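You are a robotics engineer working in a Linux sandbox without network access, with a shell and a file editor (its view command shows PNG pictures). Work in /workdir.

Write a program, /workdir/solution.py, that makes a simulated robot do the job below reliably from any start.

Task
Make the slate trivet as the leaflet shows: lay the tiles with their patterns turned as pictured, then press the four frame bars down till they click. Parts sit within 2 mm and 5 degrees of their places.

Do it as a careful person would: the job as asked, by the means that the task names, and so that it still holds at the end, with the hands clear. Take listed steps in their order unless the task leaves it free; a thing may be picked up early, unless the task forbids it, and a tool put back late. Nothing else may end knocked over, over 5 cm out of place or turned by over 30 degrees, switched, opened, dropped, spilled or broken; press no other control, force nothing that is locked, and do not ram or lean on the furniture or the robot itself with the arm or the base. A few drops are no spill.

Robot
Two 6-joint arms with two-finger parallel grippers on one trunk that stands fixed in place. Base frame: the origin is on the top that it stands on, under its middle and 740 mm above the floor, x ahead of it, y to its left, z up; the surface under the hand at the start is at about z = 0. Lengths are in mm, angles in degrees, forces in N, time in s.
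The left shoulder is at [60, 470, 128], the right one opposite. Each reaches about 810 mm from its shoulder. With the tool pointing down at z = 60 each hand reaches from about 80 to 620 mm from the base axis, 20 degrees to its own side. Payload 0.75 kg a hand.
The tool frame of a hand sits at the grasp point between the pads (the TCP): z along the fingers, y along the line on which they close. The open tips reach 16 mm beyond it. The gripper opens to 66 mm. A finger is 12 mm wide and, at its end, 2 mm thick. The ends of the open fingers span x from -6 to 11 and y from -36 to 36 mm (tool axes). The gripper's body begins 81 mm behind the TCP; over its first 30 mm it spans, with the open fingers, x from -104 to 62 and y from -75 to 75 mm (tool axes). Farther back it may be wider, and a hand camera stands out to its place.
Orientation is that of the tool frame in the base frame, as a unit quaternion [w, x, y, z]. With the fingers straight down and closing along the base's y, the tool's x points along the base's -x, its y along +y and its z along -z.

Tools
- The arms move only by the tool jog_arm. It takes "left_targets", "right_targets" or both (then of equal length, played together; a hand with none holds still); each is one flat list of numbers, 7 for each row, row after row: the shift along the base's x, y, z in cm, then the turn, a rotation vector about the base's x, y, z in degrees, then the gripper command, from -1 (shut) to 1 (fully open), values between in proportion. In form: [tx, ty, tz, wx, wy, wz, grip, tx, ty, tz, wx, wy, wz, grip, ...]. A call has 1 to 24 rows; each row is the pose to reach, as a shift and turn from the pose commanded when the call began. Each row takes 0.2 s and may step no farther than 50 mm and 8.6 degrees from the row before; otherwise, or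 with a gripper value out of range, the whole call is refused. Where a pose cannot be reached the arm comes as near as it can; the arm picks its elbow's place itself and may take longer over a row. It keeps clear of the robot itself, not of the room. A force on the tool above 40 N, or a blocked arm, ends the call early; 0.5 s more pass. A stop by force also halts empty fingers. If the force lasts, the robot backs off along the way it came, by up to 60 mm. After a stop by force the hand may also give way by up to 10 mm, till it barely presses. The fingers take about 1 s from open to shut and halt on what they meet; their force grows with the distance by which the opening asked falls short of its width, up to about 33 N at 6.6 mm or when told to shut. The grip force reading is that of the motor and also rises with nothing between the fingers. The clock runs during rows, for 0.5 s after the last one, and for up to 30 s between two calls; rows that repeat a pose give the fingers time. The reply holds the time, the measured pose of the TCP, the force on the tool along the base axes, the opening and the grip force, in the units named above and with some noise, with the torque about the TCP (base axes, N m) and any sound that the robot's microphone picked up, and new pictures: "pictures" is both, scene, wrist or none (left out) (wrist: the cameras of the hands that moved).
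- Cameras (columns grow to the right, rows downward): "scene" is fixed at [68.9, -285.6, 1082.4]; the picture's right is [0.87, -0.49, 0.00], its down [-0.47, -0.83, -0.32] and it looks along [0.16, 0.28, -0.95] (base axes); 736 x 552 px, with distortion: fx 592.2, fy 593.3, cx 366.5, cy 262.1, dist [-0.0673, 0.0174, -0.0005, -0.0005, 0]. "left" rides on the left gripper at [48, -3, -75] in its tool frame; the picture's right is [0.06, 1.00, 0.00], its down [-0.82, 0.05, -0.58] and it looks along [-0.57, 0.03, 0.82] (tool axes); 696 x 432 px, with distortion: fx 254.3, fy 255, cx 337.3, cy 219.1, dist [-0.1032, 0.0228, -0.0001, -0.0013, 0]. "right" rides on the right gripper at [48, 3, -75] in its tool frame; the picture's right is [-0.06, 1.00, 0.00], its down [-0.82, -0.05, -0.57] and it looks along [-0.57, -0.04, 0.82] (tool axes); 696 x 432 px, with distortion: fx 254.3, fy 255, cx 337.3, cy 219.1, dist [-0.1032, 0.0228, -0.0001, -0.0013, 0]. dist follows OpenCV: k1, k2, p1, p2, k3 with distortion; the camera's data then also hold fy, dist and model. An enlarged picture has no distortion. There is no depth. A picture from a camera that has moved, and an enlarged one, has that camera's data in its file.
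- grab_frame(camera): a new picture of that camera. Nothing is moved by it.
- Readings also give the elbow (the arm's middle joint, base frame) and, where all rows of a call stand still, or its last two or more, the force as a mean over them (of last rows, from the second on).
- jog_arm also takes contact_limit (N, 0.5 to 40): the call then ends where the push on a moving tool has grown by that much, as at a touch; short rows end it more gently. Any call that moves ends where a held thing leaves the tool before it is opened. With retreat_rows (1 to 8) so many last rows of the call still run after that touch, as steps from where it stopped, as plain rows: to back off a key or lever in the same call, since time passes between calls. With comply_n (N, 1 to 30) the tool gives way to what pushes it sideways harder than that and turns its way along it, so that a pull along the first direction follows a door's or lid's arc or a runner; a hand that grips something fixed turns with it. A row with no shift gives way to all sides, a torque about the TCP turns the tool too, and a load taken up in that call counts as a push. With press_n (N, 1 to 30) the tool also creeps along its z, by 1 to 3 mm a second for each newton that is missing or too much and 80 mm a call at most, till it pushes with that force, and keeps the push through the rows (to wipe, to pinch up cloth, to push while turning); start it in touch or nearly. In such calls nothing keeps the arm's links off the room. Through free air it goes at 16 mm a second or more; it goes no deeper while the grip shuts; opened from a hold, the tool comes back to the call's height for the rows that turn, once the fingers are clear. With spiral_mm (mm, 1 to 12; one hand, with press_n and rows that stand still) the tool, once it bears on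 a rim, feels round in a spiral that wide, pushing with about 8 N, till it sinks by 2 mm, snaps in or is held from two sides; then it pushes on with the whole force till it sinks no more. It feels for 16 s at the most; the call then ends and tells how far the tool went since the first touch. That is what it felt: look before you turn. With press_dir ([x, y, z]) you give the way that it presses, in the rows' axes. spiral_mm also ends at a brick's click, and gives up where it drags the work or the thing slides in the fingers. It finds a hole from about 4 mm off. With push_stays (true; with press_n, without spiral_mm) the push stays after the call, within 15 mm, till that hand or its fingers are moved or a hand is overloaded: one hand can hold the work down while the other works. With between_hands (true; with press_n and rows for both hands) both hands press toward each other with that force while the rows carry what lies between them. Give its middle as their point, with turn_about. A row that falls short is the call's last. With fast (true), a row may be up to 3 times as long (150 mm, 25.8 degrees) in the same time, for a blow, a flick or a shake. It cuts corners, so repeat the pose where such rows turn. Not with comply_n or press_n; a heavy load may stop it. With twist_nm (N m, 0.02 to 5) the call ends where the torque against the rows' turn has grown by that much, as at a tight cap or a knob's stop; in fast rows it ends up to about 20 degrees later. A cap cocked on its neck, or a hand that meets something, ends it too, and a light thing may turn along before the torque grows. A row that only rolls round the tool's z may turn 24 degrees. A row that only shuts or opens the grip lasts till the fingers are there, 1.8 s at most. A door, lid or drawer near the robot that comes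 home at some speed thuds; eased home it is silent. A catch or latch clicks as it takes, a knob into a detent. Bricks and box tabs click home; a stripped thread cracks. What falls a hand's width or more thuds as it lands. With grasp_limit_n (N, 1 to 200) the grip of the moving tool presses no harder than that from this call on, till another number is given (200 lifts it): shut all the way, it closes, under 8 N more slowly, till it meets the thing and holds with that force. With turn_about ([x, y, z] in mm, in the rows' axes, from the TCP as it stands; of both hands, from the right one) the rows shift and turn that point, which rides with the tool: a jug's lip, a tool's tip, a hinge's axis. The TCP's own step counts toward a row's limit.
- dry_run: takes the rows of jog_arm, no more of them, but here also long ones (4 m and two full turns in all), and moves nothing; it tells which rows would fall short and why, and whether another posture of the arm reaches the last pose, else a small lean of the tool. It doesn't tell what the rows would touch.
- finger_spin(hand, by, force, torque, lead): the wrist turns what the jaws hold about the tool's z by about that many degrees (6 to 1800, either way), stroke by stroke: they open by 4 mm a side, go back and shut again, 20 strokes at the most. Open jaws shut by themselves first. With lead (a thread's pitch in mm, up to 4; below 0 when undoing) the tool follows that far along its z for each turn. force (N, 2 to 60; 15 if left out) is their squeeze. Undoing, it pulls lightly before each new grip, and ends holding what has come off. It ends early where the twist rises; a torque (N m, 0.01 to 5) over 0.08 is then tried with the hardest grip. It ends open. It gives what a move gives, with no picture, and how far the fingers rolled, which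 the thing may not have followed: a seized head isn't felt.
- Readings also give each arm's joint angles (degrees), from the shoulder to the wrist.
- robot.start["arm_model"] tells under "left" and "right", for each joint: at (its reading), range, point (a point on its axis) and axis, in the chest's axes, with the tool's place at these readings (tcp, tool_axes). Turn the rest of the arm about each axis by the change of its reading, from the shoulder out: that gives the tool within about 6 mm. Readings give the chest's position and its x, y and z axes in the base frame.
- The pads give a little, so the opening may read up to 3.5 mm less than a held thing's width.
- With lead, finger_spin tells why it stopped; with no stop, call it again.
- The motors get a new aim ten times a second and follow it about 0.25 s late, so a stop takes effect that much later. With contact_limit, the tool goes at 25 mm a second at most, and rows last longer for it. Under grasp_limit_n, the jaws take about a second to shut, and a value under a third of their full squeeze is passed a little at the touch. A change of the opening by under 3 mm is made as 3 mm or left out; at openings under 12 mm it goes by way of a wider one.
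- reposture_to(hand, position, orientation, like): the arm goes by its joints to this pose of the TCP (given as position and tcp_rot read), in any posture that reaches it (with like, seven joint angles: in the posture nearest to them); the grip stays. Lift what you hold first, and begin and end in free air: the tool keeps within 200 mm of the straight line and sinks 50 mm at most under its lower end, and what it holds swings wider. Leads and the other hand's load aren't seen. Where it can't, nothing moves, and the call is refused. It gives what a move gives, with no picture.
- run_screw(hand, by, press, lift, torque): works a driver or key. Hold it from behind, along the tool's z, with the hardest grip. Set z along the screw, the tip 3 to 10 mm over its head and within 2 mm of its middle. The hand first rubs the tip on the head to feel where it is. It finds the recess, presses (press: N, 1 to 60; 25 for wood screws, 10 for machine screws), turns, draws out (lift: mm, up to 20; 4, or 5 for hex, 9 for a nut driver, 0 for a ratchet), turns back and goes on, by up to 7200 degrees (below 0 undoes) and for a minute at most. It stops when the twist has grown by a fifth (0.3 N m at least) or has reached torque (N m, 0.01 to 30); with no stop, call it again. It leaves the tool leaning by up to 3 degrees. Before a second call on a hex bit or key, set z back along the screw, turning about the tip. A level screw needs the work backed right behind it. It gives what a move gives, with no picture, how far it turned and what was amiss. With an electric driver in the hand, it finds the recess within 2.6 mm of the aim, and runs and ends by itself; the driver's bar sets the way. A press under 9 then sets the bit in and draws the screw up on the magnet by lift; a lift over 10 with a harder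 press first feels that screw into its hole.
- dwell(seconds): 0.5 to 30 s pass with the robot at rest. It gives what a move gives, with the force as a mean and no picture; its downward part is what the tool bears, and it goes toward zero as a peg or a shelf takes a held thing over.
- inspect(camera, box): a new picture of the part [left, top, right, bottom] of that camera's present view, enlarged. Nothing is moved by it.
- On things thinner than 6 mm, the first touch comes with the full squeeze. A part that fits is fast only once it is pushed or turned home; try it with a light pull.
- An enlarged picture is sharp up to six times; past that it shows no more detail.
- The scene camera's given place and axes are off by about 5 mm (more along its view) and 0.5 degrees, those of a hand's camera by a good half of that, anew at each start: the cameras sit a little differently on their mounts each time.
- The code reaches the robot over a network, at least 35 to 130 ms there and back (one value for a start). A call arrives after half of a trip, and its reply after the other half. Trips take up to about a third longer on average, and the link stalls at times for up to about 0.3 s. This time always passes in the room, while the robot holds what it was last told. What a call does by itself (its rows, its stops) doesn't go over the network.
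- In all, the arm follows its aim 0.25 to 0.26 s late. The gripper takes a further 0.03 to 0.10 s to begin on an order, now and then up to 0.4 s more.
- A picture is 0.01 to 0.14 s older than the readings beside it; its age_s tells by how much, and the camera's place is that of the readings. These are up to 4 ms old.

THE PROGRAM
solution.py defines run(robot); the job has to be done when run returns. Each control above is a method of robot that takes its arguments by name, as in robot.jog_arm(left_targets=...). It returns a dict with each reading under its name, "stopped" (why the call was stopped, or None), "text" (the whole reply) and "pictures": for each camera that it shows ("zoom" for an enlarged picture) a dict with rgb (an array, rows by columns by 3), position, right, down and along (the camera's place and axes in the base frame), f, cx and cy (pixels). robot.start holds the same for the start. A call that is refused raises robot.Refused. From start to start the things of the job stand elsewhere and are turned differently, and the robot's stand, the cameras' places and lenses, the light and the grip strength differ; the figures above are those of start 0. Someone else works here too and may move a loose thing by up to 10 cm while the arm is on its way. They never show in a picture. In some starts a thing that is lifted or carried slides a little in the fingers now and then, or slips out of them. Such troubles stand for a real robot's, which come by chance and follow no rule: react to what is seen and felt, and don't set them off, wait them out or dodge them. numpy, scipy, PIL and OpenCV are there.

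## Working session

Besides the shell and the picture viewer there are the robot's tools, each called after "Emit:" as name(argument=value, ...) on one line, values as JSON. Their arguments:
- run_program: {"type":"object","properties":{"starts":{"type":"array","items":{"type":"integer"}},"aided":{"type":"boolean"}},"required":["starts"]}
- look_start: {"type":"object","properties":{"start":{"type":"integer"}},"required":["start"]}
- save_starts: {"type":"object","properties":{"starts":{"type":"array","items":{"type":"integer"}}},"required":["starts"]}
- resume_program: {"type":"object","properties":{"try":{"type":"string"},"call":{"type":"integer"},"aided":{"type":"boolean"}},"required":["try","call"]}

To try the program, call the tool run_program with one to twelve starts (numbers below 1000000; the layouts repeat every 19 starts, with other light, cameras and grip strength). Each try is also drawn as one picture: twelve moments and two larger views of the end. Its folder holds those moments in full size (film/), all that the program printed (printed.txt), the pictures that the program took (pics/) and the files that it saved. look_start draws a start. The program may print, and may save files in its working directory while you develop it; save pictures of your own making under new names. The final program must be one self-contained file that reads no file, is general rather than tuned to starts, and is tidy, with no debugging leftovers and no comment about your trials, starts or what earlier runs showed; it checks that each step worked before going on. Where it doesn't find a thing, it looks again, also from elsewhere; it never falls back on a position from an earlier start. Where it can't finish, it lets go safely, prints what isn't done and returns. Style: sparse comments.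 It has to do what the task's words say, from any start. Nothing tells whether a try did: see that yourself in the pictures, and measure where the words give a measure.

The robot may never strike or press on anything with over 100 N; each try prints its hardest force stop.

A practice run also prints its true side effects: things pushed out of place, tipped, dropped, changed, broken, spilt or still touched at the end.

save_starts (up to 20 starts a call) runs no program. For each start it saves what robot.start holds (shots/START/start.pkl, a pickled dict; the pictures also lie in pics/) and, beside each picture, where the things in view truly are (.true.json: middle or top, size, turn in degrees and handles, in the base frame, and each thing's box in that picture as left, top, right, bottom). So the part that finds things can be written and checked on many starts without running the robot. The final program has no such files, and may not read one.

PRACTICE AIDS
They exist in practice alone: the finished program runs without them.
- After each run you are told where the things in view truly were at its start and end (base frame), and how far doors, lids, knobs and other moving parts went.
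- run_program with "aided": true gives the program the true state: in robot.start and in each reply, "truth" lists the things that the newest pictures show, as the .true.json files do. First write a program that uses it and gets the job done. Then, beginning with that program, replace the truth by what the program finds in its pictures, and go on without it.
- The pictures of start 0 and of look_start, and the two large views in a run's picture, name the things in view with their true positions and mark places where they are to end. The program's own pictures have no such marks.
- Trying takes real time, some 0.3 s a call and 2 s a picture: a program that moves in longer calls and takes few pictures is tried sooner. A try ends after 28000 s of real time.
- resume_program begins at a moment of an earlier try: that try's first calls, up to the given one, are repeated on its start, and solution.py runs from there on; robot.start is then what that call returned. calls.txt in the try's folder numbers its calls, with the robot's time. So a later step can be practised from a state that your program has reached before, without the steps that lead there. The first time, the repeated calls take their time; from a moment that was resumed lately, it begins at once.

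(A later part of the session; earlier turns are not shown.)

Emit:
run_program(starts=[76,77,78,79,80,86,91,82,83,88,89,92], aided=false)

```text
start 76: the program ran to its end; ended at 1451 s after 726 calls; force stops 0; side effects: none; picture: runs/029_start76/film.png
truly, at the start (base frame, mm): corner tile middle [373.0, 180.0, 17.0], turned 2.0 degrees; rust tile middle [283.0, 257.0, 17.0], turned -176.0 degrees; rust tile middle [293.0, -262.0, 17.0], turned -88.0 degrees; corner tile middle [396.0, -187.0, 17.0], turned 114.0 degrees; gray tile middle [474.0, 236.0, 17.0], turned 91.0 degrees; half sun tile middle [442.0, -292.0, 17.0], turned -59.0 degrees; half sun tile middle [209.0, 52.0, 17.0], turned -37.0 degrees; gray tile middle [356.0, -272.0, 17.0], turned -90.0 degrees; corner tile middle [467.0, -371.0, 15.0], turned 74.0 degrees; rust tile middle [464.0, 169.0, 17.0], turned 79.0 degrees; rust tile middle [516.0, -288.0, 11.0], turned -1.0 degrees; corner tile middle [373.0, 262.0, 17.0], turned -86.0 degrees; long frame bar middle [212.0, 289.0, 18.0], turned -94.0 degrees; long frame bar middle [223.0, -140.0, 18.0], turned -90.0 degrees; short frame bar middle [487.0, 363.0, 18.0], turned -116.0 degrees; short frame bar middle [333.0, -419.0, 13.0], turned 32.0 degrees
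truly, at the end (base frame, mm): corner tile middle [331.0, 77.0, 27.0], turned -90.0 degrees; rust tile middle [433.0, 26.0, 27.0], turned 180.0 degrees; rust tile middle [331.0, -25.0, 27.0], turned -90.0 degrees; corner tile middle [434.0, -77.0, 27.0], turned 90.0 degrees; gray tile middle [382.0, 78.0, 27.0], turned -180.0 degrees; half sun tile middle [382.0, -25.0, 27.0], turned 89.0 degrees; half sun tile middle [383.0, 26.0, 27.0], turned -90.0 degrees; gray tile middle [382.0, -77.0, 27.0], turned -90.0 degrees; corner tile middle [331.0, -76.0, 27.0], turned 0.0 degrees; rust tile middle [331.0, 26.0, 27.0], turned 90.0 degrees; rust tile middle [434.0, -25.0, 27.0], turned 0.0 degrees; corner tile middle [433.0, 78.0, 27.0], turned -180.0 degrees; long frame bar middle [469.0, 1.0, 28.0], turned 90.0 degrees; long frame bar middle [295.0, 0.0, 28.0], turned -90.0 degrees; short frame bar middle [382.0, 113.0, 28.0], turned -90.0 degrees; short frame bar middle [382.0, -113.0, 28.0], turned 90.0 degrees

start 77: the program ran to its end; ended at 1479 s after 732 calls; force stops 0; side effects: none; picture: runs/029_start77/film.png
truly, at the start (base frame, mm): corner tile middle [273.0, 180.0, 17.0], turned 2.0 degrees; rust tile middle [184.0, 319.0, 17.0], turned -153.0 degrees; rust tile middle [193.0, -262.0, 17.0], turned -88.0 degrees; corner tile middle [229.0, -400.0, 5.0], turned -95.0 degrees; gray tile middle [353.0, 262.0, 17.0], turned -87.0 degrees; half sun tile middle [393.0, -302.0, 17.0], turned 109.0 degrees; half sun tile middle [181.0, 191.0, 17.0], turned 88.0 degrees; gray tile middle [193.0, -180.0, 17.0], turned -93.0 degrees; corner tile middle [283.0, -252.0, 17.0], turned 105.0 degrees; rust tile middle [380.0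, 190.0, 17.0], turned 23.0 degrees; rust tile middle [312.0, -398.0, 5.0], turned 28.0 degrees; corner tile middle [273.0, 262.0, 17.0], turned -86.0 degrees; long frame bar middle [118.0, 197.0, 18.0], turned 95.0 degrees; long frame bar middle [123.0, -140.0, 18.0], turned -90.0 degrees; short frame bar middle [353.0, 387.0, 13.0], turned 106.0 degrees; short frame bar middle [310.0, -201.0, 18.0], turned -90.0 degrees
truly, at the end (base frame, mm): corner tile middle [231.0, 77.0, 27.0], turned -90.0 degrees; rust tile middle [231.0, 26.0, 27.0], turned 180.0 degrees; rust tile middle [231.0, -25.0, 27.0], turned -90.0 degrees; corner tile middle [231.0, -76.0, 27.0], turned 0.0 degrees; gray tile middle [282.0, 78.0, 27.0], turned -90.0 degrees; half sun tile middle [282.0, 26.0, 27.0], turned -90.0 degrees; half sun tile middle [283.0, -25.0, 27.0], turned 90.0 degrees; gray tile middle [283.0, -76.0, 27.0], turned -90.0 degrees; corner tile middle [334.0, -76.0, 27.0], turned 90.0 degrees; rust tile middle [333.0, 26.0, 27.0], turned 0.0 degrees; rust tile middle [333.0, -25.0, 27.0], turned 0.0 degrees; corner tile middle [333.0, 78.0, 27.0], turned 180.0 degrees; long frame bar middle [370.0, 1.0, 28.0], turned 90.0 degrees; long frame bar middle [195.0, 1.0, 28.0], turned -90.0 degrees; short frame bar middle [282.0, 114.0, 28.0], turned 90.0 degrees; short frame bar middle [282.0, -112.0, 28.0], turned -90.0 degrees

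start 78: the program ran to its end; ended at 1397 s after 730 calls; force stops 0; side effects: none; picture: runs/029_start78/film.png
truly, at the start (base frame, mm): corner tile middle [323.0, 230.0, 17.0], turned 2.0 degrees; rust tile middle [243.0, 312.0, 17.0], turned -93.0 degrees; rust tile middle [411.0, -284.0, 17.0], turned -86.0 degrees; corner tile middle [323.0, -130.0, 17.0], turned -92.0 degrees; gray tile middle [428.0, 317.0, 17.0], turned -111.0 degrees; half sun tile middle [403.0, -212.0, 17.0], turned -178.0 degrees; half sun tile middle [243.0, 230.0, 17.0], turned -89.0 degrees; gray tile middle [243.0, -130.0, 17.0], turned -93.0 degrees; corner tile middle [323.0, -212.0, 17.0], turned 88.0 degrees; rust tile middle [392.0, 232.0, 17.0], turned 112.0 degrees; rust tile middle [403.0, -130.0, 17.0], turned -91.0 degrees; corner tile middle [323.0, 312.0, 17.0], turned -86.0 degrees; long frame bar middle [118.0, 220.0, 6.0], turned 90.0 degrees; long frame bar middle [166.0, -120.0, 18.0], turned 93.0 degrees; short frame bar middle [392.0, 402.0, 18.0], turned -84.0 degrees; short frame bar middle [239.0, -313.0, 18.0], turned -110.0 degrees
truly, at the end (base frame, mm): corner tile middle [280.0, 127.0, 27.0], turned -90.0 degrees; rust tile middle [281.0, 76.0, 27.0], turned -90.0 degrees; rust tile middle [383.0, 25.0, 27.0], turned -90.0 degrees; corner tile middle [281.0, -26.0, 27.0], turned 0.0 degrees; gray tile middle [332.0, 127.0, 27.0], turned -90.0 degrees; half sun tile middle [331.0, 25.0, 27.0], turned 90.0 degrees; half sun tile middle [332.0, 76.0, 27.0], turned -90.0 degrees; gray tile middle [331.0, -27.0, 27.0], turned -90.0 degrees; corner tile middle [383.0, -26.0, 27.0], turned 90.0 degrees; rust tile middle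 [383.0, 76.0, 27.0], turned 180.0 degrees; rust tile middle [281.0, 25.0, 27.0], turned -90.0 degrees; corner tile middle [383.0, 127.0, 27.0], turned 180.0 degrees; long frame bar middle [419.0, 50.0, 28.0], turned 90.0 degrees; long frame bar middle [245.0, 51.0, 28.0], turned 90.0 degrees; short frame bar middle [332.0, 164.0, 28.0], turned -90.0 degrees; short frame bar middle [332.0, -62.0, 28.0], turned -90.0 degrees
Setback: the right arm was stopped: stopped in row 4 (right hand): the held thing left the tool; the commanded pose is now the measured one.
Setback: the left arm was stopped: stopped in row 11 (left hand): the held thing left the tool; the commanded pose is now the measured one.
Setback: the left arm was stopped: stopped in row 11 (left hand): the held thing left the tool; the commanded pose is now the measured one.
Setback: the part is not in the hand as it should be.

start 79: the program ran to its end; ended at 1534 s after 800 calls; force stops 0; side effects: none; picture: runs/029_start79/film.png
truly, at the start (base frame, mm): corner tile middle [323.0, 130.0, 17.0], turned 2.0 degrees; rust tile middle [243.0, 212.0, 17.0], turned -93.0 degrees; rust tile middle [457.0, -316.0, 13.0], turned -161.0 degrees; corner tile middle [339.0, -232.0, 17.0], turned 1.0 degrees; gray tile middle [403.0, 212.0, 17.0], turned -87.0 degrees; half sun tile middle [242.0, -217.0, 17.0], turned 36.0 degrees; half sun tile middle [243.0, 130.0, 17.0], turned -89.0 degrees; gray tile middle [270.0, -465.0, 5.0], turned -99.0 degrees; corner tile middle [448.0, -393.0, 16.0], turned 4.0 degrees; rust tile middle [431.0, 145.0, 17.0], turned 77.0 degrees; rust tile middle [428.0, -241.0, 17.0], turned 12.0 degrees; corner tile middle [323.0, 212.0, 17.0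], turned -86.0 degrees; long frame bar middle [173.0, 90.0, 18.0], turned -90.0 degrees; long frame bar middle [151.0, -200.0, 18.0], turned -91.0 degrees; short frame bar middle [392.0, 289.0, 18.0], turned 75.0 degrees; short frame bar middle [262.0, -385.0, 18.0], turned 88.0 degrees
truly, at the end (base frame, mm): corner tile middle [280.0, 26.0, 27.0], turned -90.0 degrees; rust tile middle [280.0, -25.0, 27.0], turned -90.0 degrees; rust tile middle [279.0, -76.0, 27.0], turned 180.0 degrees; corner tile middle [279.0, -128.0, 27.0], turned 0.0 degrees; gray tile middle [331.0, 27.0, 27.0], turned -90.0 degrees; half sun tile middle [332.0, -76.0, 27.0], turned 90.0 degrees; half sun tile middle [331.0, -25.0, 27.0], turned -90.0 degrees; gray tile middle [331.0, -127.0, 27.0], turned -90.0 degrees; corner tile middle [382.0, -128.0, 27.0], turned 90.0 degrees; rust tile middle [383.0, -25.0, 27.0], turned 0.0 degrees; rust tile middle [382.0, -77.0, 27.0], turned 0.0 degrees; corner tile middle [383.0, 26.0, 27.0], turned -180.0 degrees; long frame bar middle [244.0, -51.0, 28.0], turned -90.0 degrees; long frame bar middle [418.0, -51.0, 28.0], turned -90.0 degrees; short frame bar middle [331.0, 62.0, 28.0], turned 90.0 degrees; short frame bar middle [331.0, -164.0, 28.0], turned 90.0 degrees

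start 80: the program ran to its end; ended at 1396 s after 710 calls; force stops 0; side effects: none; picture: runs/029_start80/film.png
truly, at the start (base frame, mm): corner tile middle [323.0, 180.0, 17.0], turned 2.0 degrees; rust tile middle [179.0, 5.0, 17.0], turned 18.0 degrees; rust tile middle [318.0, -404.0, 5.0], turned 93.0 degrees; corner tile middle [271.0, -329.0, 17.0], turned 174.0 degrees; gray tile middle [416.0, 252.0, 17.0], turned -6.0 degrees; half sun tile middle [423.0, -283.0, 17.0], turned 39.0 degrees; half sun tile middle [243.0, 180.0, 17.0], turned -89.0 degrees; gray tile middle [347.0, -171.0, 17.0], turned -4.0 degrees; corner tile middle [259.0, -253.0, 17.0], turned 116.0 degrees; rust tile middle [403.0, 180.0, 17.0], turned -88.0 degrees; rust tile middle [420.0, -183.0, 17.0], turned -110.0 degrees; corner tile middle [239.0, 295.0, 17.0], turned -24.0 degrees; long frame bar middle [161.0, 233.0, 18.0], turned -86.0 degrees; long frame bar middle [137.0, -151.0, 17.0], turned 65.0 degrees; short frame bar middle [372.0, 337.0, 18.0], turned -108.0 degrees; short frame bar middle [420.0, -341.0, 18.0], turned -90.0 degrees
truly, at the end (base frame, mm): corner tile middle [280.0, 76.0, 27.0], turned -90.0 degrees; rust tile middle [281.0, 25.0, 27.0], turned 0.0 degrees; rust tile middle [280.0, -27.0, 27.0], turned 90.0 degrees; corner tile middle [280.0, -78.0, 27.0], turned 0.0 degrees; gray tile middle [331.0, 76.0, 27.0], turned 0.0 degrees; half sun tile middle [332.0, -26.0, 27.0], turned 90.0 degrees; half sun tile middle [332.0, 24.0, 27.0], turned -90.0 degrees; gray tile middle [332.0, -78.0, 27.0], turned 0.0 degrees; corner tile middle [384.0, -77.0, 27.0], turned 90.0 degrees; rust tile middle [383.0, 25.0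, 27.0], turned -90.0 degrees; rust tile middle [383.0, -27.0, 27.0], turned -90.0 degrees; corner tile middle [382.0, 77.0, 27.0], turned -180.0 degrees; long frame bar middle [419.0, -1.0, 28.0], turned 90.0 degrees; long frame bar middle [244.0, -1.0, 28.0], turned 90.0 degrees; short frame bar middle [331.0, 112.0, 28.0], turned -90.0 degrees; short frame bar middle [332.0, -114.0, 28.0], turned -90.0 degrees

start 86: the program ran to its end; ended at 1686 s after 830 calls; force stops 0; side effects: none; picture: runs/029_start86/film.png
truly, at the start (base frame, mm): corner tile middle [358.0, 163.0, 17.0], turned 84.0 degrees; rust tile middle [293.0, 262.0, 17.0], turned -93.0 degrees; rust tile middle [293.0, -402.0, 5.0], turned -53.0 degrees; corner tile middle [366.0, -193.0, 17.0], turned 88.0 degrees; gray tile middle [219.0, 319.0, 17.0], turned -4.0 degrees; half sun tile middle [509.0, -349.0, 13.0], turned -102.0 degrees; half sun tile middle [293.0, 180.0, 17.0], turned -89.0 degrees; gray tile middle [293.0, -180.0, 17.0], turned -93.0 degrees; corner tile middle [414.0, -259.0, 17.0], turned -179.0 degrees; rust tile middle [453.0, 180.0, 17.0], turned -88.0 degrees; rust tile middle [320.0, -267.0, 17.0], turned 89.0 degrees; corner tile middle [368.0, 291.0, 17.0], turned 44.0 degrees; long frame bar middle [223.0, 140.0, 18.0], turned -90.0 degrees; long frame bar middle [203.0, -114.0, 18.0], turned 69.0 degrees; short frame bar middle [475.0, 377.0, 16.0], turned 155.0 degrees; short frame bar middle [375.0, -335.0, 18.0], turned -90.0 degrees
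truly, at the end (base frame, mm): corner tile middle [331.0, 77.0, 27.0], turned -90.0 degrees; rust tile middle [330.0, 26.0, 27.0], turned -90.0 degrees; rust tile middle [433.0, -25.0, 27.0], turned -90.0 degrees; corner tile middle [433.0, -77.0, 27.0], turned 90.0 degrees; gray tile middle [382.0, 77.0, 27.0], turned 0.0 degrees; half sun tile middle [381.0, -25.0, 27.0], turned 90.0 degrees; half sun tile middle [382.0, 26.0, 27.0], turned -90.0 degrees; gray tile middle [382.0, -76.0, 27.0], turned -90.0 degrees; corner tile middle [330.0, -76.0, 27.0], turned 0.0 degrees; rust tile middle [433.0, 27.0, 27.0], turned -90.0 degrees; rust tile middle [330.0, -26.0, 27.0], turned 90.0 degrees; corner tile middle [433.0, 78.0, 27.0], turned -179.0 degrees; long frame bar middle [294.0, 0.0, 28.0], turned -90.0 degrees; long frame bar middle [469.0, 1.0, 28.0], turned 90.0 degrees; short frame bar middle [381.0, 113.0, 28.0], turned 90.0 degrees; short frame bar middle [382.0, -113.0, 28.0], turned -90.0 degrees
Setback: the right arm was stopped: stopped in row 14 (right hand): the held thing left the tool; the commanded pose is now the measured one.
Setback: the left arm was stopped: stopped in row 7 (left hand): the held thing left the tool; the commanded pose is now the measured one.

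start 91: the program ran to its end; ended at 4396 s after 1931 calls; force stops 0; side effects: none; picture: runs/029_start91/film.png
truly, at the start (base frame, mm): corner tile middle [323.0, 180.0, 17.0], turned 2.0 degrees; rust tile middle [222.0, 283.0, 17.0], turned 23.0 degrees; rust tile middle [312.0, -178.0, 17.0], turned 112.0 degrees; corner tile middle [408.0, -191.0, 17.0], turned 153.0 degrees; gray tile middle [407.0, 283.0, 17.0], turned 69.0 degrees; half sun tile middle [403.0, -262.0, 17.0], turned -178.0 degrees; half sun tile middle [193.0, -58.0, 17.0], turned -75.0 degrees; gray tile middle [243.0, -180.0, 17.0], turned -93.0 degrees; corner tile middle [248.0, -248.0, 17.0], turned -176.0 degrees; rust tile middle [179.0, 41.0, 17.0], turned -175.0 degrees; rust tile middle [325.0, -413.0, 5.0], turned 20.0 degrees; corner tile middle [323.0, 262.0, 17.0], turned -86.0 degrees; long frame bar middle [146.0, 218.0, 18.0], turned 79.0 degrees; long frame bar middle [168.0, -231.0, 18.0], turned 81.0 degrees; short frame bar middle [325.0, 335.0, 18.0], turned -90.0 degrees; short frame bar middle [439.0, -360.0, 18.0], turned -130.0 degrees
truly, at the end (base frame, mm): corner tile middle [281.0, 77.0, 27.0], turned -90.0 degrees; rust tile middle [383.0, 26.0, 27.0], turned 0.0 degrees; rust tile middle [280.0, 25.0, 27.0], turned 90.0 degrees; corner tile middle [453.0, -82.0, 15.0], turned 94.0 degrees; gray tile middle [332.0, 77.0, 27.0], turned 90.0 degrees; half sun tile middle [383.0, -25.0, 27.0], turned 90.0 degrees; half sun tile middle [332.0, 25.0, 27.0], turned -90.0 degrees; gray tile middle [383.0, -77.0, 27.0], turned -90.0 degrees; corner tile middle [469.0, -69.0, 18.0], turned 91.0 degrees; rust tile middle [332.0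, -26.0, 27.0], turned 180.0 degrees; rust tile middle [461.0, -18.0, 12.0], turned 0.0 degrees; corner tile middle [383.0, 77.0, 27.0], turned -180.0 degrees; long frame bar middle [419.0, 0.0, 28.0], turned 90.0 degrees; long frame bar middle [244.0, 0.0, 28.0], turned 90.0 degrees; short frame bar middle [332.0, 113.0, 28.0], turned -90.0 degrees; short frame bar middle [223.0, -136.0, 22.0], turned -172.0 degrees
Setback: a laid tile is not to be seen.
Setback: the right arm was stopped: stopped in row 7 (right hand): the held thing left the tool; the commanded pose is now the measured one.
Setback: there is no place to look from.
Setback: no rust piece can be reached.
Setback: no rust piece can be reached.
Setback: a laid tile is not to be seen.
Setback: there is no place to look from.
Setback: a laid tile is not to be seen.
Setback: there is no place to look from.
Setback: there is no place to look from.
Setback: there is no place to look from.
Setback: a laid tile is not to be seen.
Setback: a laid tile is not to be seen.
Setback: there is no place to look from.
Setback: there is no place to look from.
Setback: a laid tile is not to be seen.
Setback: there is no place to look from.
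Setback: there is no place to look from.
Setback: there is no place to look from.
Setback: a laid tile is not to be seen.
Setback: the fingers did not get down beside the part.
Setback: the fingers did not get down beside the part.
Setback: a laid tile is not to be seen.
Setback: a bar does not go on to its peg.
Setback: a bar does not go on to its peg.
Setback: a bar is not on its pegs.
Setback: a bar does not go on to its peg.
Setback: a laid bar is not to be seen.
Setback: no long piece can be reached.
Setback: no long piece can be reached.
Setback: a bar is not on its pegs.
Setback: a bar does not go on to its peg.
Not done: the rust tile at [-52. -26.] is not known to be home.
Not done: the rust tile at [ 52. -26.] is not known to be home.
Not done: the corner tile at [-52. -78.] is not known to be home.
Not done: the corner tile at [ 52. -78.] is not known to be home.
Not done: the short bar at [   0.  -114.4] is not known to be home.

start 82: the program ran to its end; ended at 1928 s after 947 calls; force stops 0; side effects: none; picture: runs/029_start82/film.png
truly, at the start (base frame, mm): corner tile middle [373.0, 230.0, 17.0], turned 2.0 degrees; rust tile middle [172.0, 305.0, 11.0], turned -95.0 degrees; rust tile middle [293.0, -212.0, 17.0], turned -88.0 degrees; corner tile middle [488.0, -195.0, 17.0], turned 79.0 degrees; gray tile middle [453.0, 312.0, 17.0], turned -87.0 degrees; half sun tile middle [492.0, -307.0, 17.0], turned -9.0 degrees; half sun tile middle [198.0, 89.0, 17.0], turned 142.0 degrees; gray tile middle [293.0, -130.0, 17.0], turned -93.0 degrees; corner tile middle [366.0, -163.0, 17.0], turned 11.0 degrees; rust tile middle [482.0, 246.0, 17.0], turned 91.0 degrees; rust tile middle [453.0, -130.0, 17.0], turned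 -91.0 degrees; corner tile middle [352.0, 306.0, 17.0], turned -117.0 degrees; long frame bar middle [242.0, 344.0, 18.0], turned 89.0 degrees; long frame bar middle [181.0, -141.0, 8.0], turned -90.0 degrees; short frame bar middle [365.0, 425.0, 16.0], turned -39.0 degrees; short frame bar middle [389.0, -383.0, 8.0], turned 133.0 degrees
truly, at the end (base frame, mm): corner tile middle [330.0, 127.0, 27.0], turned -90.0 degrees; rust tile middle [330.0, 76.0, 27.0], turned -90.0 degrees; rust tile middle [433.0, 25.0, 27.0], turned -90.0 degrees; corner tile middle [433.0, -27.0, 27.0], turned 90.0 degrees; gray tile middle [380.0, 127.0, 27.0], turned -90.0 degrees; half sun tile middle [381.0, 76.0, 27.0], turned -90.0 degrees; half sun tile middle [381.0, 25.0, 27.0], turned 90.0 degrees; gray tile middle [382.0, -27.0, 27.0], turned -90.0 degrees; corner tile middle [330.0, -26.0, 27.0], turned 0.0 degrees; rust tile middle [432.0, 77.0, 27.0], turned 90.0 degrees; rust tile middle [330.0, 24.0, 27.0], turned -90.0 degrees; corner tile middle [432.0, 128.0, 27.0], turned -180.0 degrees; long frame bar middle [294.0, 50.0, 28.0], turned 90.0 degrees; long frame bar middle [468.0, 51.0, 28.0], turned -90.0 degrees; short frame bar middle [380.0, 163.0, 28.0], turned -90.0 degrees; short frame bar middle [382.0, -63.0, 28.0], turned -90.0 degrees
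Setback: a tile does not settle in its pocket.
Setback: there is no clear way.

start 83: the program ran to its end; ended at 1548 s after 739 calls; force stops 0; side effects: none; picture: runs/029_start83/film.png
truly, at the start (base frame, mm): corner tile middle [373.0, 280.0, 17.0], turned 2.0 degrees; rust tile middle [172.0, 293.0, 11.0], turned 174.0 degrees; rust tile middle [293.0, -162.0, 17.0], turned -88.0 degrees; corner tile middle [346.0, -303.0, 5.0], turned 10.0 degrees; gray tile middle [453.0, 362.0, 17.0], turned -87.0 degrees; half sun tile middle [507.0, -161.0, 13.0], turned -7.0 degrees; half sun tile middle [295.0, 360.0, 17.0], turned 8.0 degrees; gray tile middle [325.0, -83.0, 17.0], turned -3.0 degrees; corner tile middle [373.0, -162.0, 17.0], turned 88.0 degrees; rust tile middle [453.0, 280.0, 17.0], turned -88.0 degrees; rust tile middle [436.0, -115.0, 17.0], turned -174.0 degrees; corner tile middle [373.0, 362.0, 17.0], turned -86.0 degrees; long frame bar middle [223.0, 240.0, 18.0], turned -90.0 degrees; long frame bar middle [237.0, -103.0, 18.0], turned -94.0 degrees; short frame bar middle [394.0, 469.0, 17.0], turned 133.0 degrees; short frame bar middle [375.0, -235.0, 18.0], turned -90.0 degrees
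truly, at the end (base frame, mm): corner tile middle [329.0, 176.0, 27.0], turned -90.0 degrees; rust tile middle [329.0, 125.0, 27.0], turned -180.0 degrees; rust tile middle [329.0, 74.0, 27.0], turned -90.0 degrees; corner tile middle [432.0, 22.0, 27.0], turned 90.0 degrees; gray tile middle [380.0, 176.0, 27.0], turned -90.0 degrees; half sun tile middle [381.0, 74.0, 27.0], turned 90.0 degrees; half sun tile middle [381.0, 125.0, 27.0], turned -90.0 degrees; gray tile middle [380.0, 23.0, 27.0], turned 0.0 degrees; corner tile middle [329.0, 23.0, 27.0], turned 0.0 degrees; rust tile middle [431.0, 125.0, 27.0], turned 0.0 degrees; rust tile middle [431.0, 73.0, 27.0], turned -180.0 degrees; corner tile middle [432.0, 176.0, 27.0], turned -180.0 degrees; long frame bar middle [468.0, 99.0, 28.0], turned -90.0 degrees; long frame bar middle [293.0, 99.0, 28.0], turned -90.0 degrees; short frame bar middle [380.0, 212.0, 28.0], turned 90.0 degrees; short frame bar middle [380.0, -14.0, 28.0], turned -90.0 degrees

start 88: the program ran to its end; ended at 1558 s after 754 calls; force stops 0; side effects: none; picture: runs/029_start88/film.png
truly, at the start (base frame, mm): corner tile middle [323.0, 230.0, 17.0], turned 2.0 degrees; rust tile middle [235.0, 352.0, 17.0], turned 58.0 degrees; rust tile middle [291.0, -228.0, 17.0], turned 153.0 degrees; corner tile middle [262.0, -356.0, 5.0], turned 153.0 degrees; gray tile middle [407.0, 343.0, 17.0], turned 49.0 degrees; half sun tile middle [339.0, -122.0, 17.0], turned -115.0 degrees; half sun tile middle [243.0, 230.0, 17.0], turned -89.0 degrees; gray tile middle [243.0, -130.0, 17.0], turned -93.0 degrees; corner tile middle [341.0, -347.0, 11.0], turned -46.0 degrees; rust tile middle [403.0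, 230.0, 17.0], turned -88.0 degrees; rust tile middle [438.0, -137.0, 17.0], turned -144.0 degrees; corner tile middle [323.0, 312.0, 17.0], turned -86.0 degrees; long frame bar middle [173.0, 190.0, 18.0], turned -90.0 degrees; long frame bar middle [114.0, -115.0, 8.0], turned -84.0 degrees; short frame bar middle [407.0, 438.0, 8.0], turned 77.0 degrees; short frame bar middle [325.0, -285.0, 18.0], turned -90.0 degrees
truly, at the end (base frame, mm): corner tile middle [279.0, 126.0, 27.0], turned -90.0 degrees; rust tile middle [280.0, 75.0, 27.0], turned 90.0 degrees; rust tile middle [280.0, 23.0, 27.0], turned -180.0 degrees; corner tile middle [382.0, -28.0, 27.0], turned 90.0 degrees; gray tile middle [330.0, 126.0, 27.0], turned 90.0 degrees; half sun tile middle [331.0, 23.0, 27.0], turned 89.0 degrees; half sun tile middle [331.0, 74.0, 27.0], turned -90.0 degrees; gray tile middle [330.0, -28.0, 27.0], turned -90.0 degrees; corner tile middle [279.0, -28.0, 27.0], turned 0.0 degrees; rust tile middle [381.0, 75.0, 27.0], turned -90.0 degrees; rust tile middle [382.0, 23.0, 27.0], turned -90.0 degrees; corner tile middle [381.0, 127.0, 27.0], turned -179.0 degrees; long frame bar middle [243.0, 49.0, 28.0], turned -90.0 degrees; long frame bar middle [418.0, 49.0, 28.0], turned -90.0 degrees; short frame bar middle [330.0, 162.0, 28.0], turned -90.0 degrees; short frame bar middle [331.0, -64.0, 28.0], turned -90.0 degrees
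Setback: there is no clear way.
Setback: there is no clear way.

start 89: the program ran to its end; ended at 1456 s after 728 calls; force stops 0; side effects: none; picture: runs/029_start89/film.png
truly, at the start (base frame, mm): corner tile middle [135.0, -20.0, 17.0], turned -160.0 degrees; rust tile middle [73.0, 224.0, 11.0], turned -172.0 degrees; rust tile middle [205.0, -227.0, 17.0], turned 171.0 degrees; corner tile middle [283.0, -352.0, 5.0], turned 155.0 degrees; gray tile middle [389.0, 311.0, 17.0], turned -130.0 degrees; half sun tile middle [410.0, -280.0, 13.0], turned 10.0 degrees; half sun tile middle [288.0, 243.0, 17.0], turned -103.0 degrees; gray tile middle [228.0, -124.0, 17.0], turned 106.0 degrees; corner tile middle [278.0, -227.0, 17.0], turned -74.0 degrees; rust tile middle [390.0, 219.0, 17.0], turned 124.0 degrees; rust tile middle [360.0, -207.0, 17.0], turned 41.0 degrees; corner tile middle [170.0, 258.0, 17.0], turned 176.0 degrees; long frame bar middle [112.0, 323.0, 18.0], turned 0.0 degrees; long frame bar middle [76.0, 4.0, 6.0], turned -90.0 degrees; short frame bar middle [303.0, 433.0, 16.0], turned 140.0 degrees; short frame bar middle [275.0, -285.0, 18.0], turned -90.0 degrees
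truly, at the end (base frame, mm): corner tile middle [229.0, 127.0, 27.0], turned -90.0 degrees; rust tile middle [332.0, 75.0, 27.0], turned 180.0 degrees; rust tile middle [230.0, 24.0, 27.0], turned 180.0 degrees; corner tile middle [332.0, -27.0, 27.0], turned 90.0 degrees; gray tile middle [282.0, 127.0, 27.0], turned 180.0 degrees; half sun tile middle [281.0, 25.0, 27.0], turned 90.0 degrees; half sun tile middle [281.0, 76.0, 27.0], turned -90.0 degrees; gray tile middle [280.0, -27.0, 27.0], turned 90.0 degrees; corner tile middle [230.0, -27.0, 27.0], turned 0.0 degrees; rust tile middle [229.0, 76.0, 27.0], turned 89.0 degrees; rust tile middle [332.0, 24.0, 27.0], turned 0.0 degrees; corner tile middle [333.0, 127.0, 27.0], turned 180.0 degrees; long frame bar middle [194.0, 50.0, 28.0], turned -90.0 degrees; long frame bar middle [368.0, 50.0, 28.0], turned -90.0 degrees; short frame bar middle [281.0, 163.0, 28.0], turned 90.0 degrees; short frame bar middle [281.0, -63.0, 28.0], turned -90.0 degrees

start 92: the program ran to its end; ended at 1623 s after 798 calls; force stops 0; side effects: none; picture: runs/029_start92/film.png
truly, at the start (base frame, mm): corner tile middle [310.0, 193.0, 17.0], turned 13.0 degrees; rust tile middle [293.0, 262.0, 17.0], turned -93.0 degrees; rust tile middle [299.0, -228.0, 17.0], turned 101.0 degrees; corner tile middle [380.0, -173.0, 17.0], turned 14.0 degrees; gray tile middle [453.0, 262.0, 17.0], turned -87.0 degrees; half sun tile middle [505.0, -257.0, 14.0], turned 94.0 degrees; half sun tile middle [174.0, 44.0, 11.0], turned -176.0 degrees; gray tile middle [343.0, -417.0, 5.0], turned -178.0 degrees; corner tile middle [373.0, -262.0, 17.0], turned 88.0 degrees; rust tile middle [384.0,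 188.0, 17.0], turned 84.0 degrees; rust tile middle [511.0, -335.0, 12.0], turned 169.0 degrees; corner tile middle [489.0, 177.0, 17.0], turned 103.0 degrees; long frame bar middle [241.0, 146.0, 18.0], turned -90.0 degrees; long frame bar middle [162.0, -169.0, 8.0], turned -83.0 degrees; short frame bar middle [349.0, 385.0, 14.0], turned -66.0 degrees; short frame bar middle [311.0, -330.0, 18.0], turned -95.0 degrees
truly, at the end (base frame, mm): corner tile middle [331.0, 77.0, 27.0], turned -90.0 degrees; rust tile middle [331.0, 26.0, 27.0], turned -90.0 degrees; rust tile middle [330.0, -26.0, 27.0], turned 90.0 degrees; corner tile middle [330.0, -76.0, 27.0], turned 0.0 degrees; gray tile middle [382.0, 77.0, 27.0], turned -90.0 degrees; half sun tile middle [382.0, -26.0, 27.0], turned 90.0 degrees; half sun tile middle [382.0, 26.0, 27.0], turned -90.0 degrees; gray tile middle [381.0, -77.0, 27.0], turned 180.0 degrees; corner tile middle [432.0, -77.0, 27.0], turned 89.0 degrees; rust tile middle [433.0, 26.0, 27.0], turned 90.0 degrees; rust tile middle [432.0, -26.0, 27.0], turned 180.0 degrees; corner tile middle [434.0, 76.0, 27.0], turned 180.0 degrees; long frame bar middle [294.0, 0.0, 28.0], turned -90.0 degrees; long frame bar middle [469.0, -1.0, 28.0], turned -90.0 degrees; short frame bar middle [382.0, 113.0, 28.0], turned -90.0 degrees; short frame bar middle [381.0, -113.0, 28.0], turned -90.0 degrees
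Setback: there is no place to look from.
```

```bash
cd /workdir; ls; ls dev; ls runs | tail -20; ls runs/029_start91; cat runs/029_start91/printed.txt | head -80
```

```text
__pycache__
dev
pics
runs
shots
solution.py
start0
tmp
R.py
a1.py
a2.py
a3.py
bars.py
c1.py
c2.py
c3.py
c4.py
c5.py
c6.py
c7.py
c8.py
e1.py
e2.py
e3.py
e6.py
ed.py
f1.py
f2.py
f3.py
final.sh
final_a.py
g0.py
g1.py
g2.py
g3.py
g4.py
lf.py
lib.py
lk.py
logw.py
mk.sh
p1.py
p2.py
p3.py
p4.py
p5.py
p5_v4.py
p5_v5.py
p6.py
p6_v5.py
p6_v6.py
p6_v7.py
p7.py
p7_old.py
p7_v4.py
p7_v5.py
p7_v6.py
p7_v7.py
pl.py
plot.py
q1.py
q2.py
q3.py
q4.py
q5.py
q6.py
q7.py
replay.py
res.py
s1.py
state.py
t1.py
t2.py
t3.py
tx.py
tx2.py
tx3.py
tx4.py
tx5.py
tx6.py
tx7.py
tx8.py
tx9.py
ty1.py
ty2.py
util.py
wrap.py
x0.py
x1.py
x2.py
x3.py
z1.py
z2.py
z3.py
z4.py
z5.py
z6.py
z7.py
027_start74
027_start75
028_start33
028_start38
028_start39
028_start41
028_start50
028_start51
029_start76
029_start77
029_start78
029_start79
029_start80
029_start82
029_start83
029_start86
029_start88
029_start89
029_start91
029_start92
calls.txt
film
film.png
pics
printed.txt
solution.py
Setback: a laid tile is not to be seen.
Setback: the right arm was stopped: stopped in row 7 (right hand): the held thing left the tool; the commanded pose is now the measured one.
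Setback: there is no place to look from.
Setback: no rust piece can be reached.
Setback: no rust piece can be reached.
Setback: a laid tile is not to be seen.
Setback: there is no place to look from.
Setback: a laid tile is not to be seen.
Setback: there is no place to look from.
Setback: there is no place to look from.
Setback: there is no place to look from.
Setback: a laid tile is not to be seen.
Setback: a laid tile is not to be seen.
Setback: there is no place to look from.
Setback: there is no place to look from.
Setback: a laid tile is not to be seen.
Setback: there is no place to look from.
Setback: there is no place to look from.
Setback: there is no place to look from.
Setback: a laid tile is not to be seen.
Setback: the fingers did not get down beside the part.
Setback: the fingers did not get down beside the part.
Setback: a laid tile is not to be seen.
Setback: a bar does not go on to its peg.
Setback: a bar does not go on to its peg.
Setback: a bar is not on its pegs.
Setback: a bar does not go on to its peg.
Setback: a laid bar is not to be seen.
Setback: no long piece can be reached.
Setback: no long piece can be reached.
Setback: a bar is not on its pegs.
Setback: a bar does not go on to its peg.
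Not done: the rust tile at [-52. -26.] is not known to be home.
Not done: the rust tile at [ 52. -26.] is not known to be home.
Not done: the corner tile at [-52. -78.] is not known to be home.
Not done: the corner tile at [ 52. -78.] is not known to be home.
Not done: the short bar at [   0.  -114.4] is not known to be home.
```

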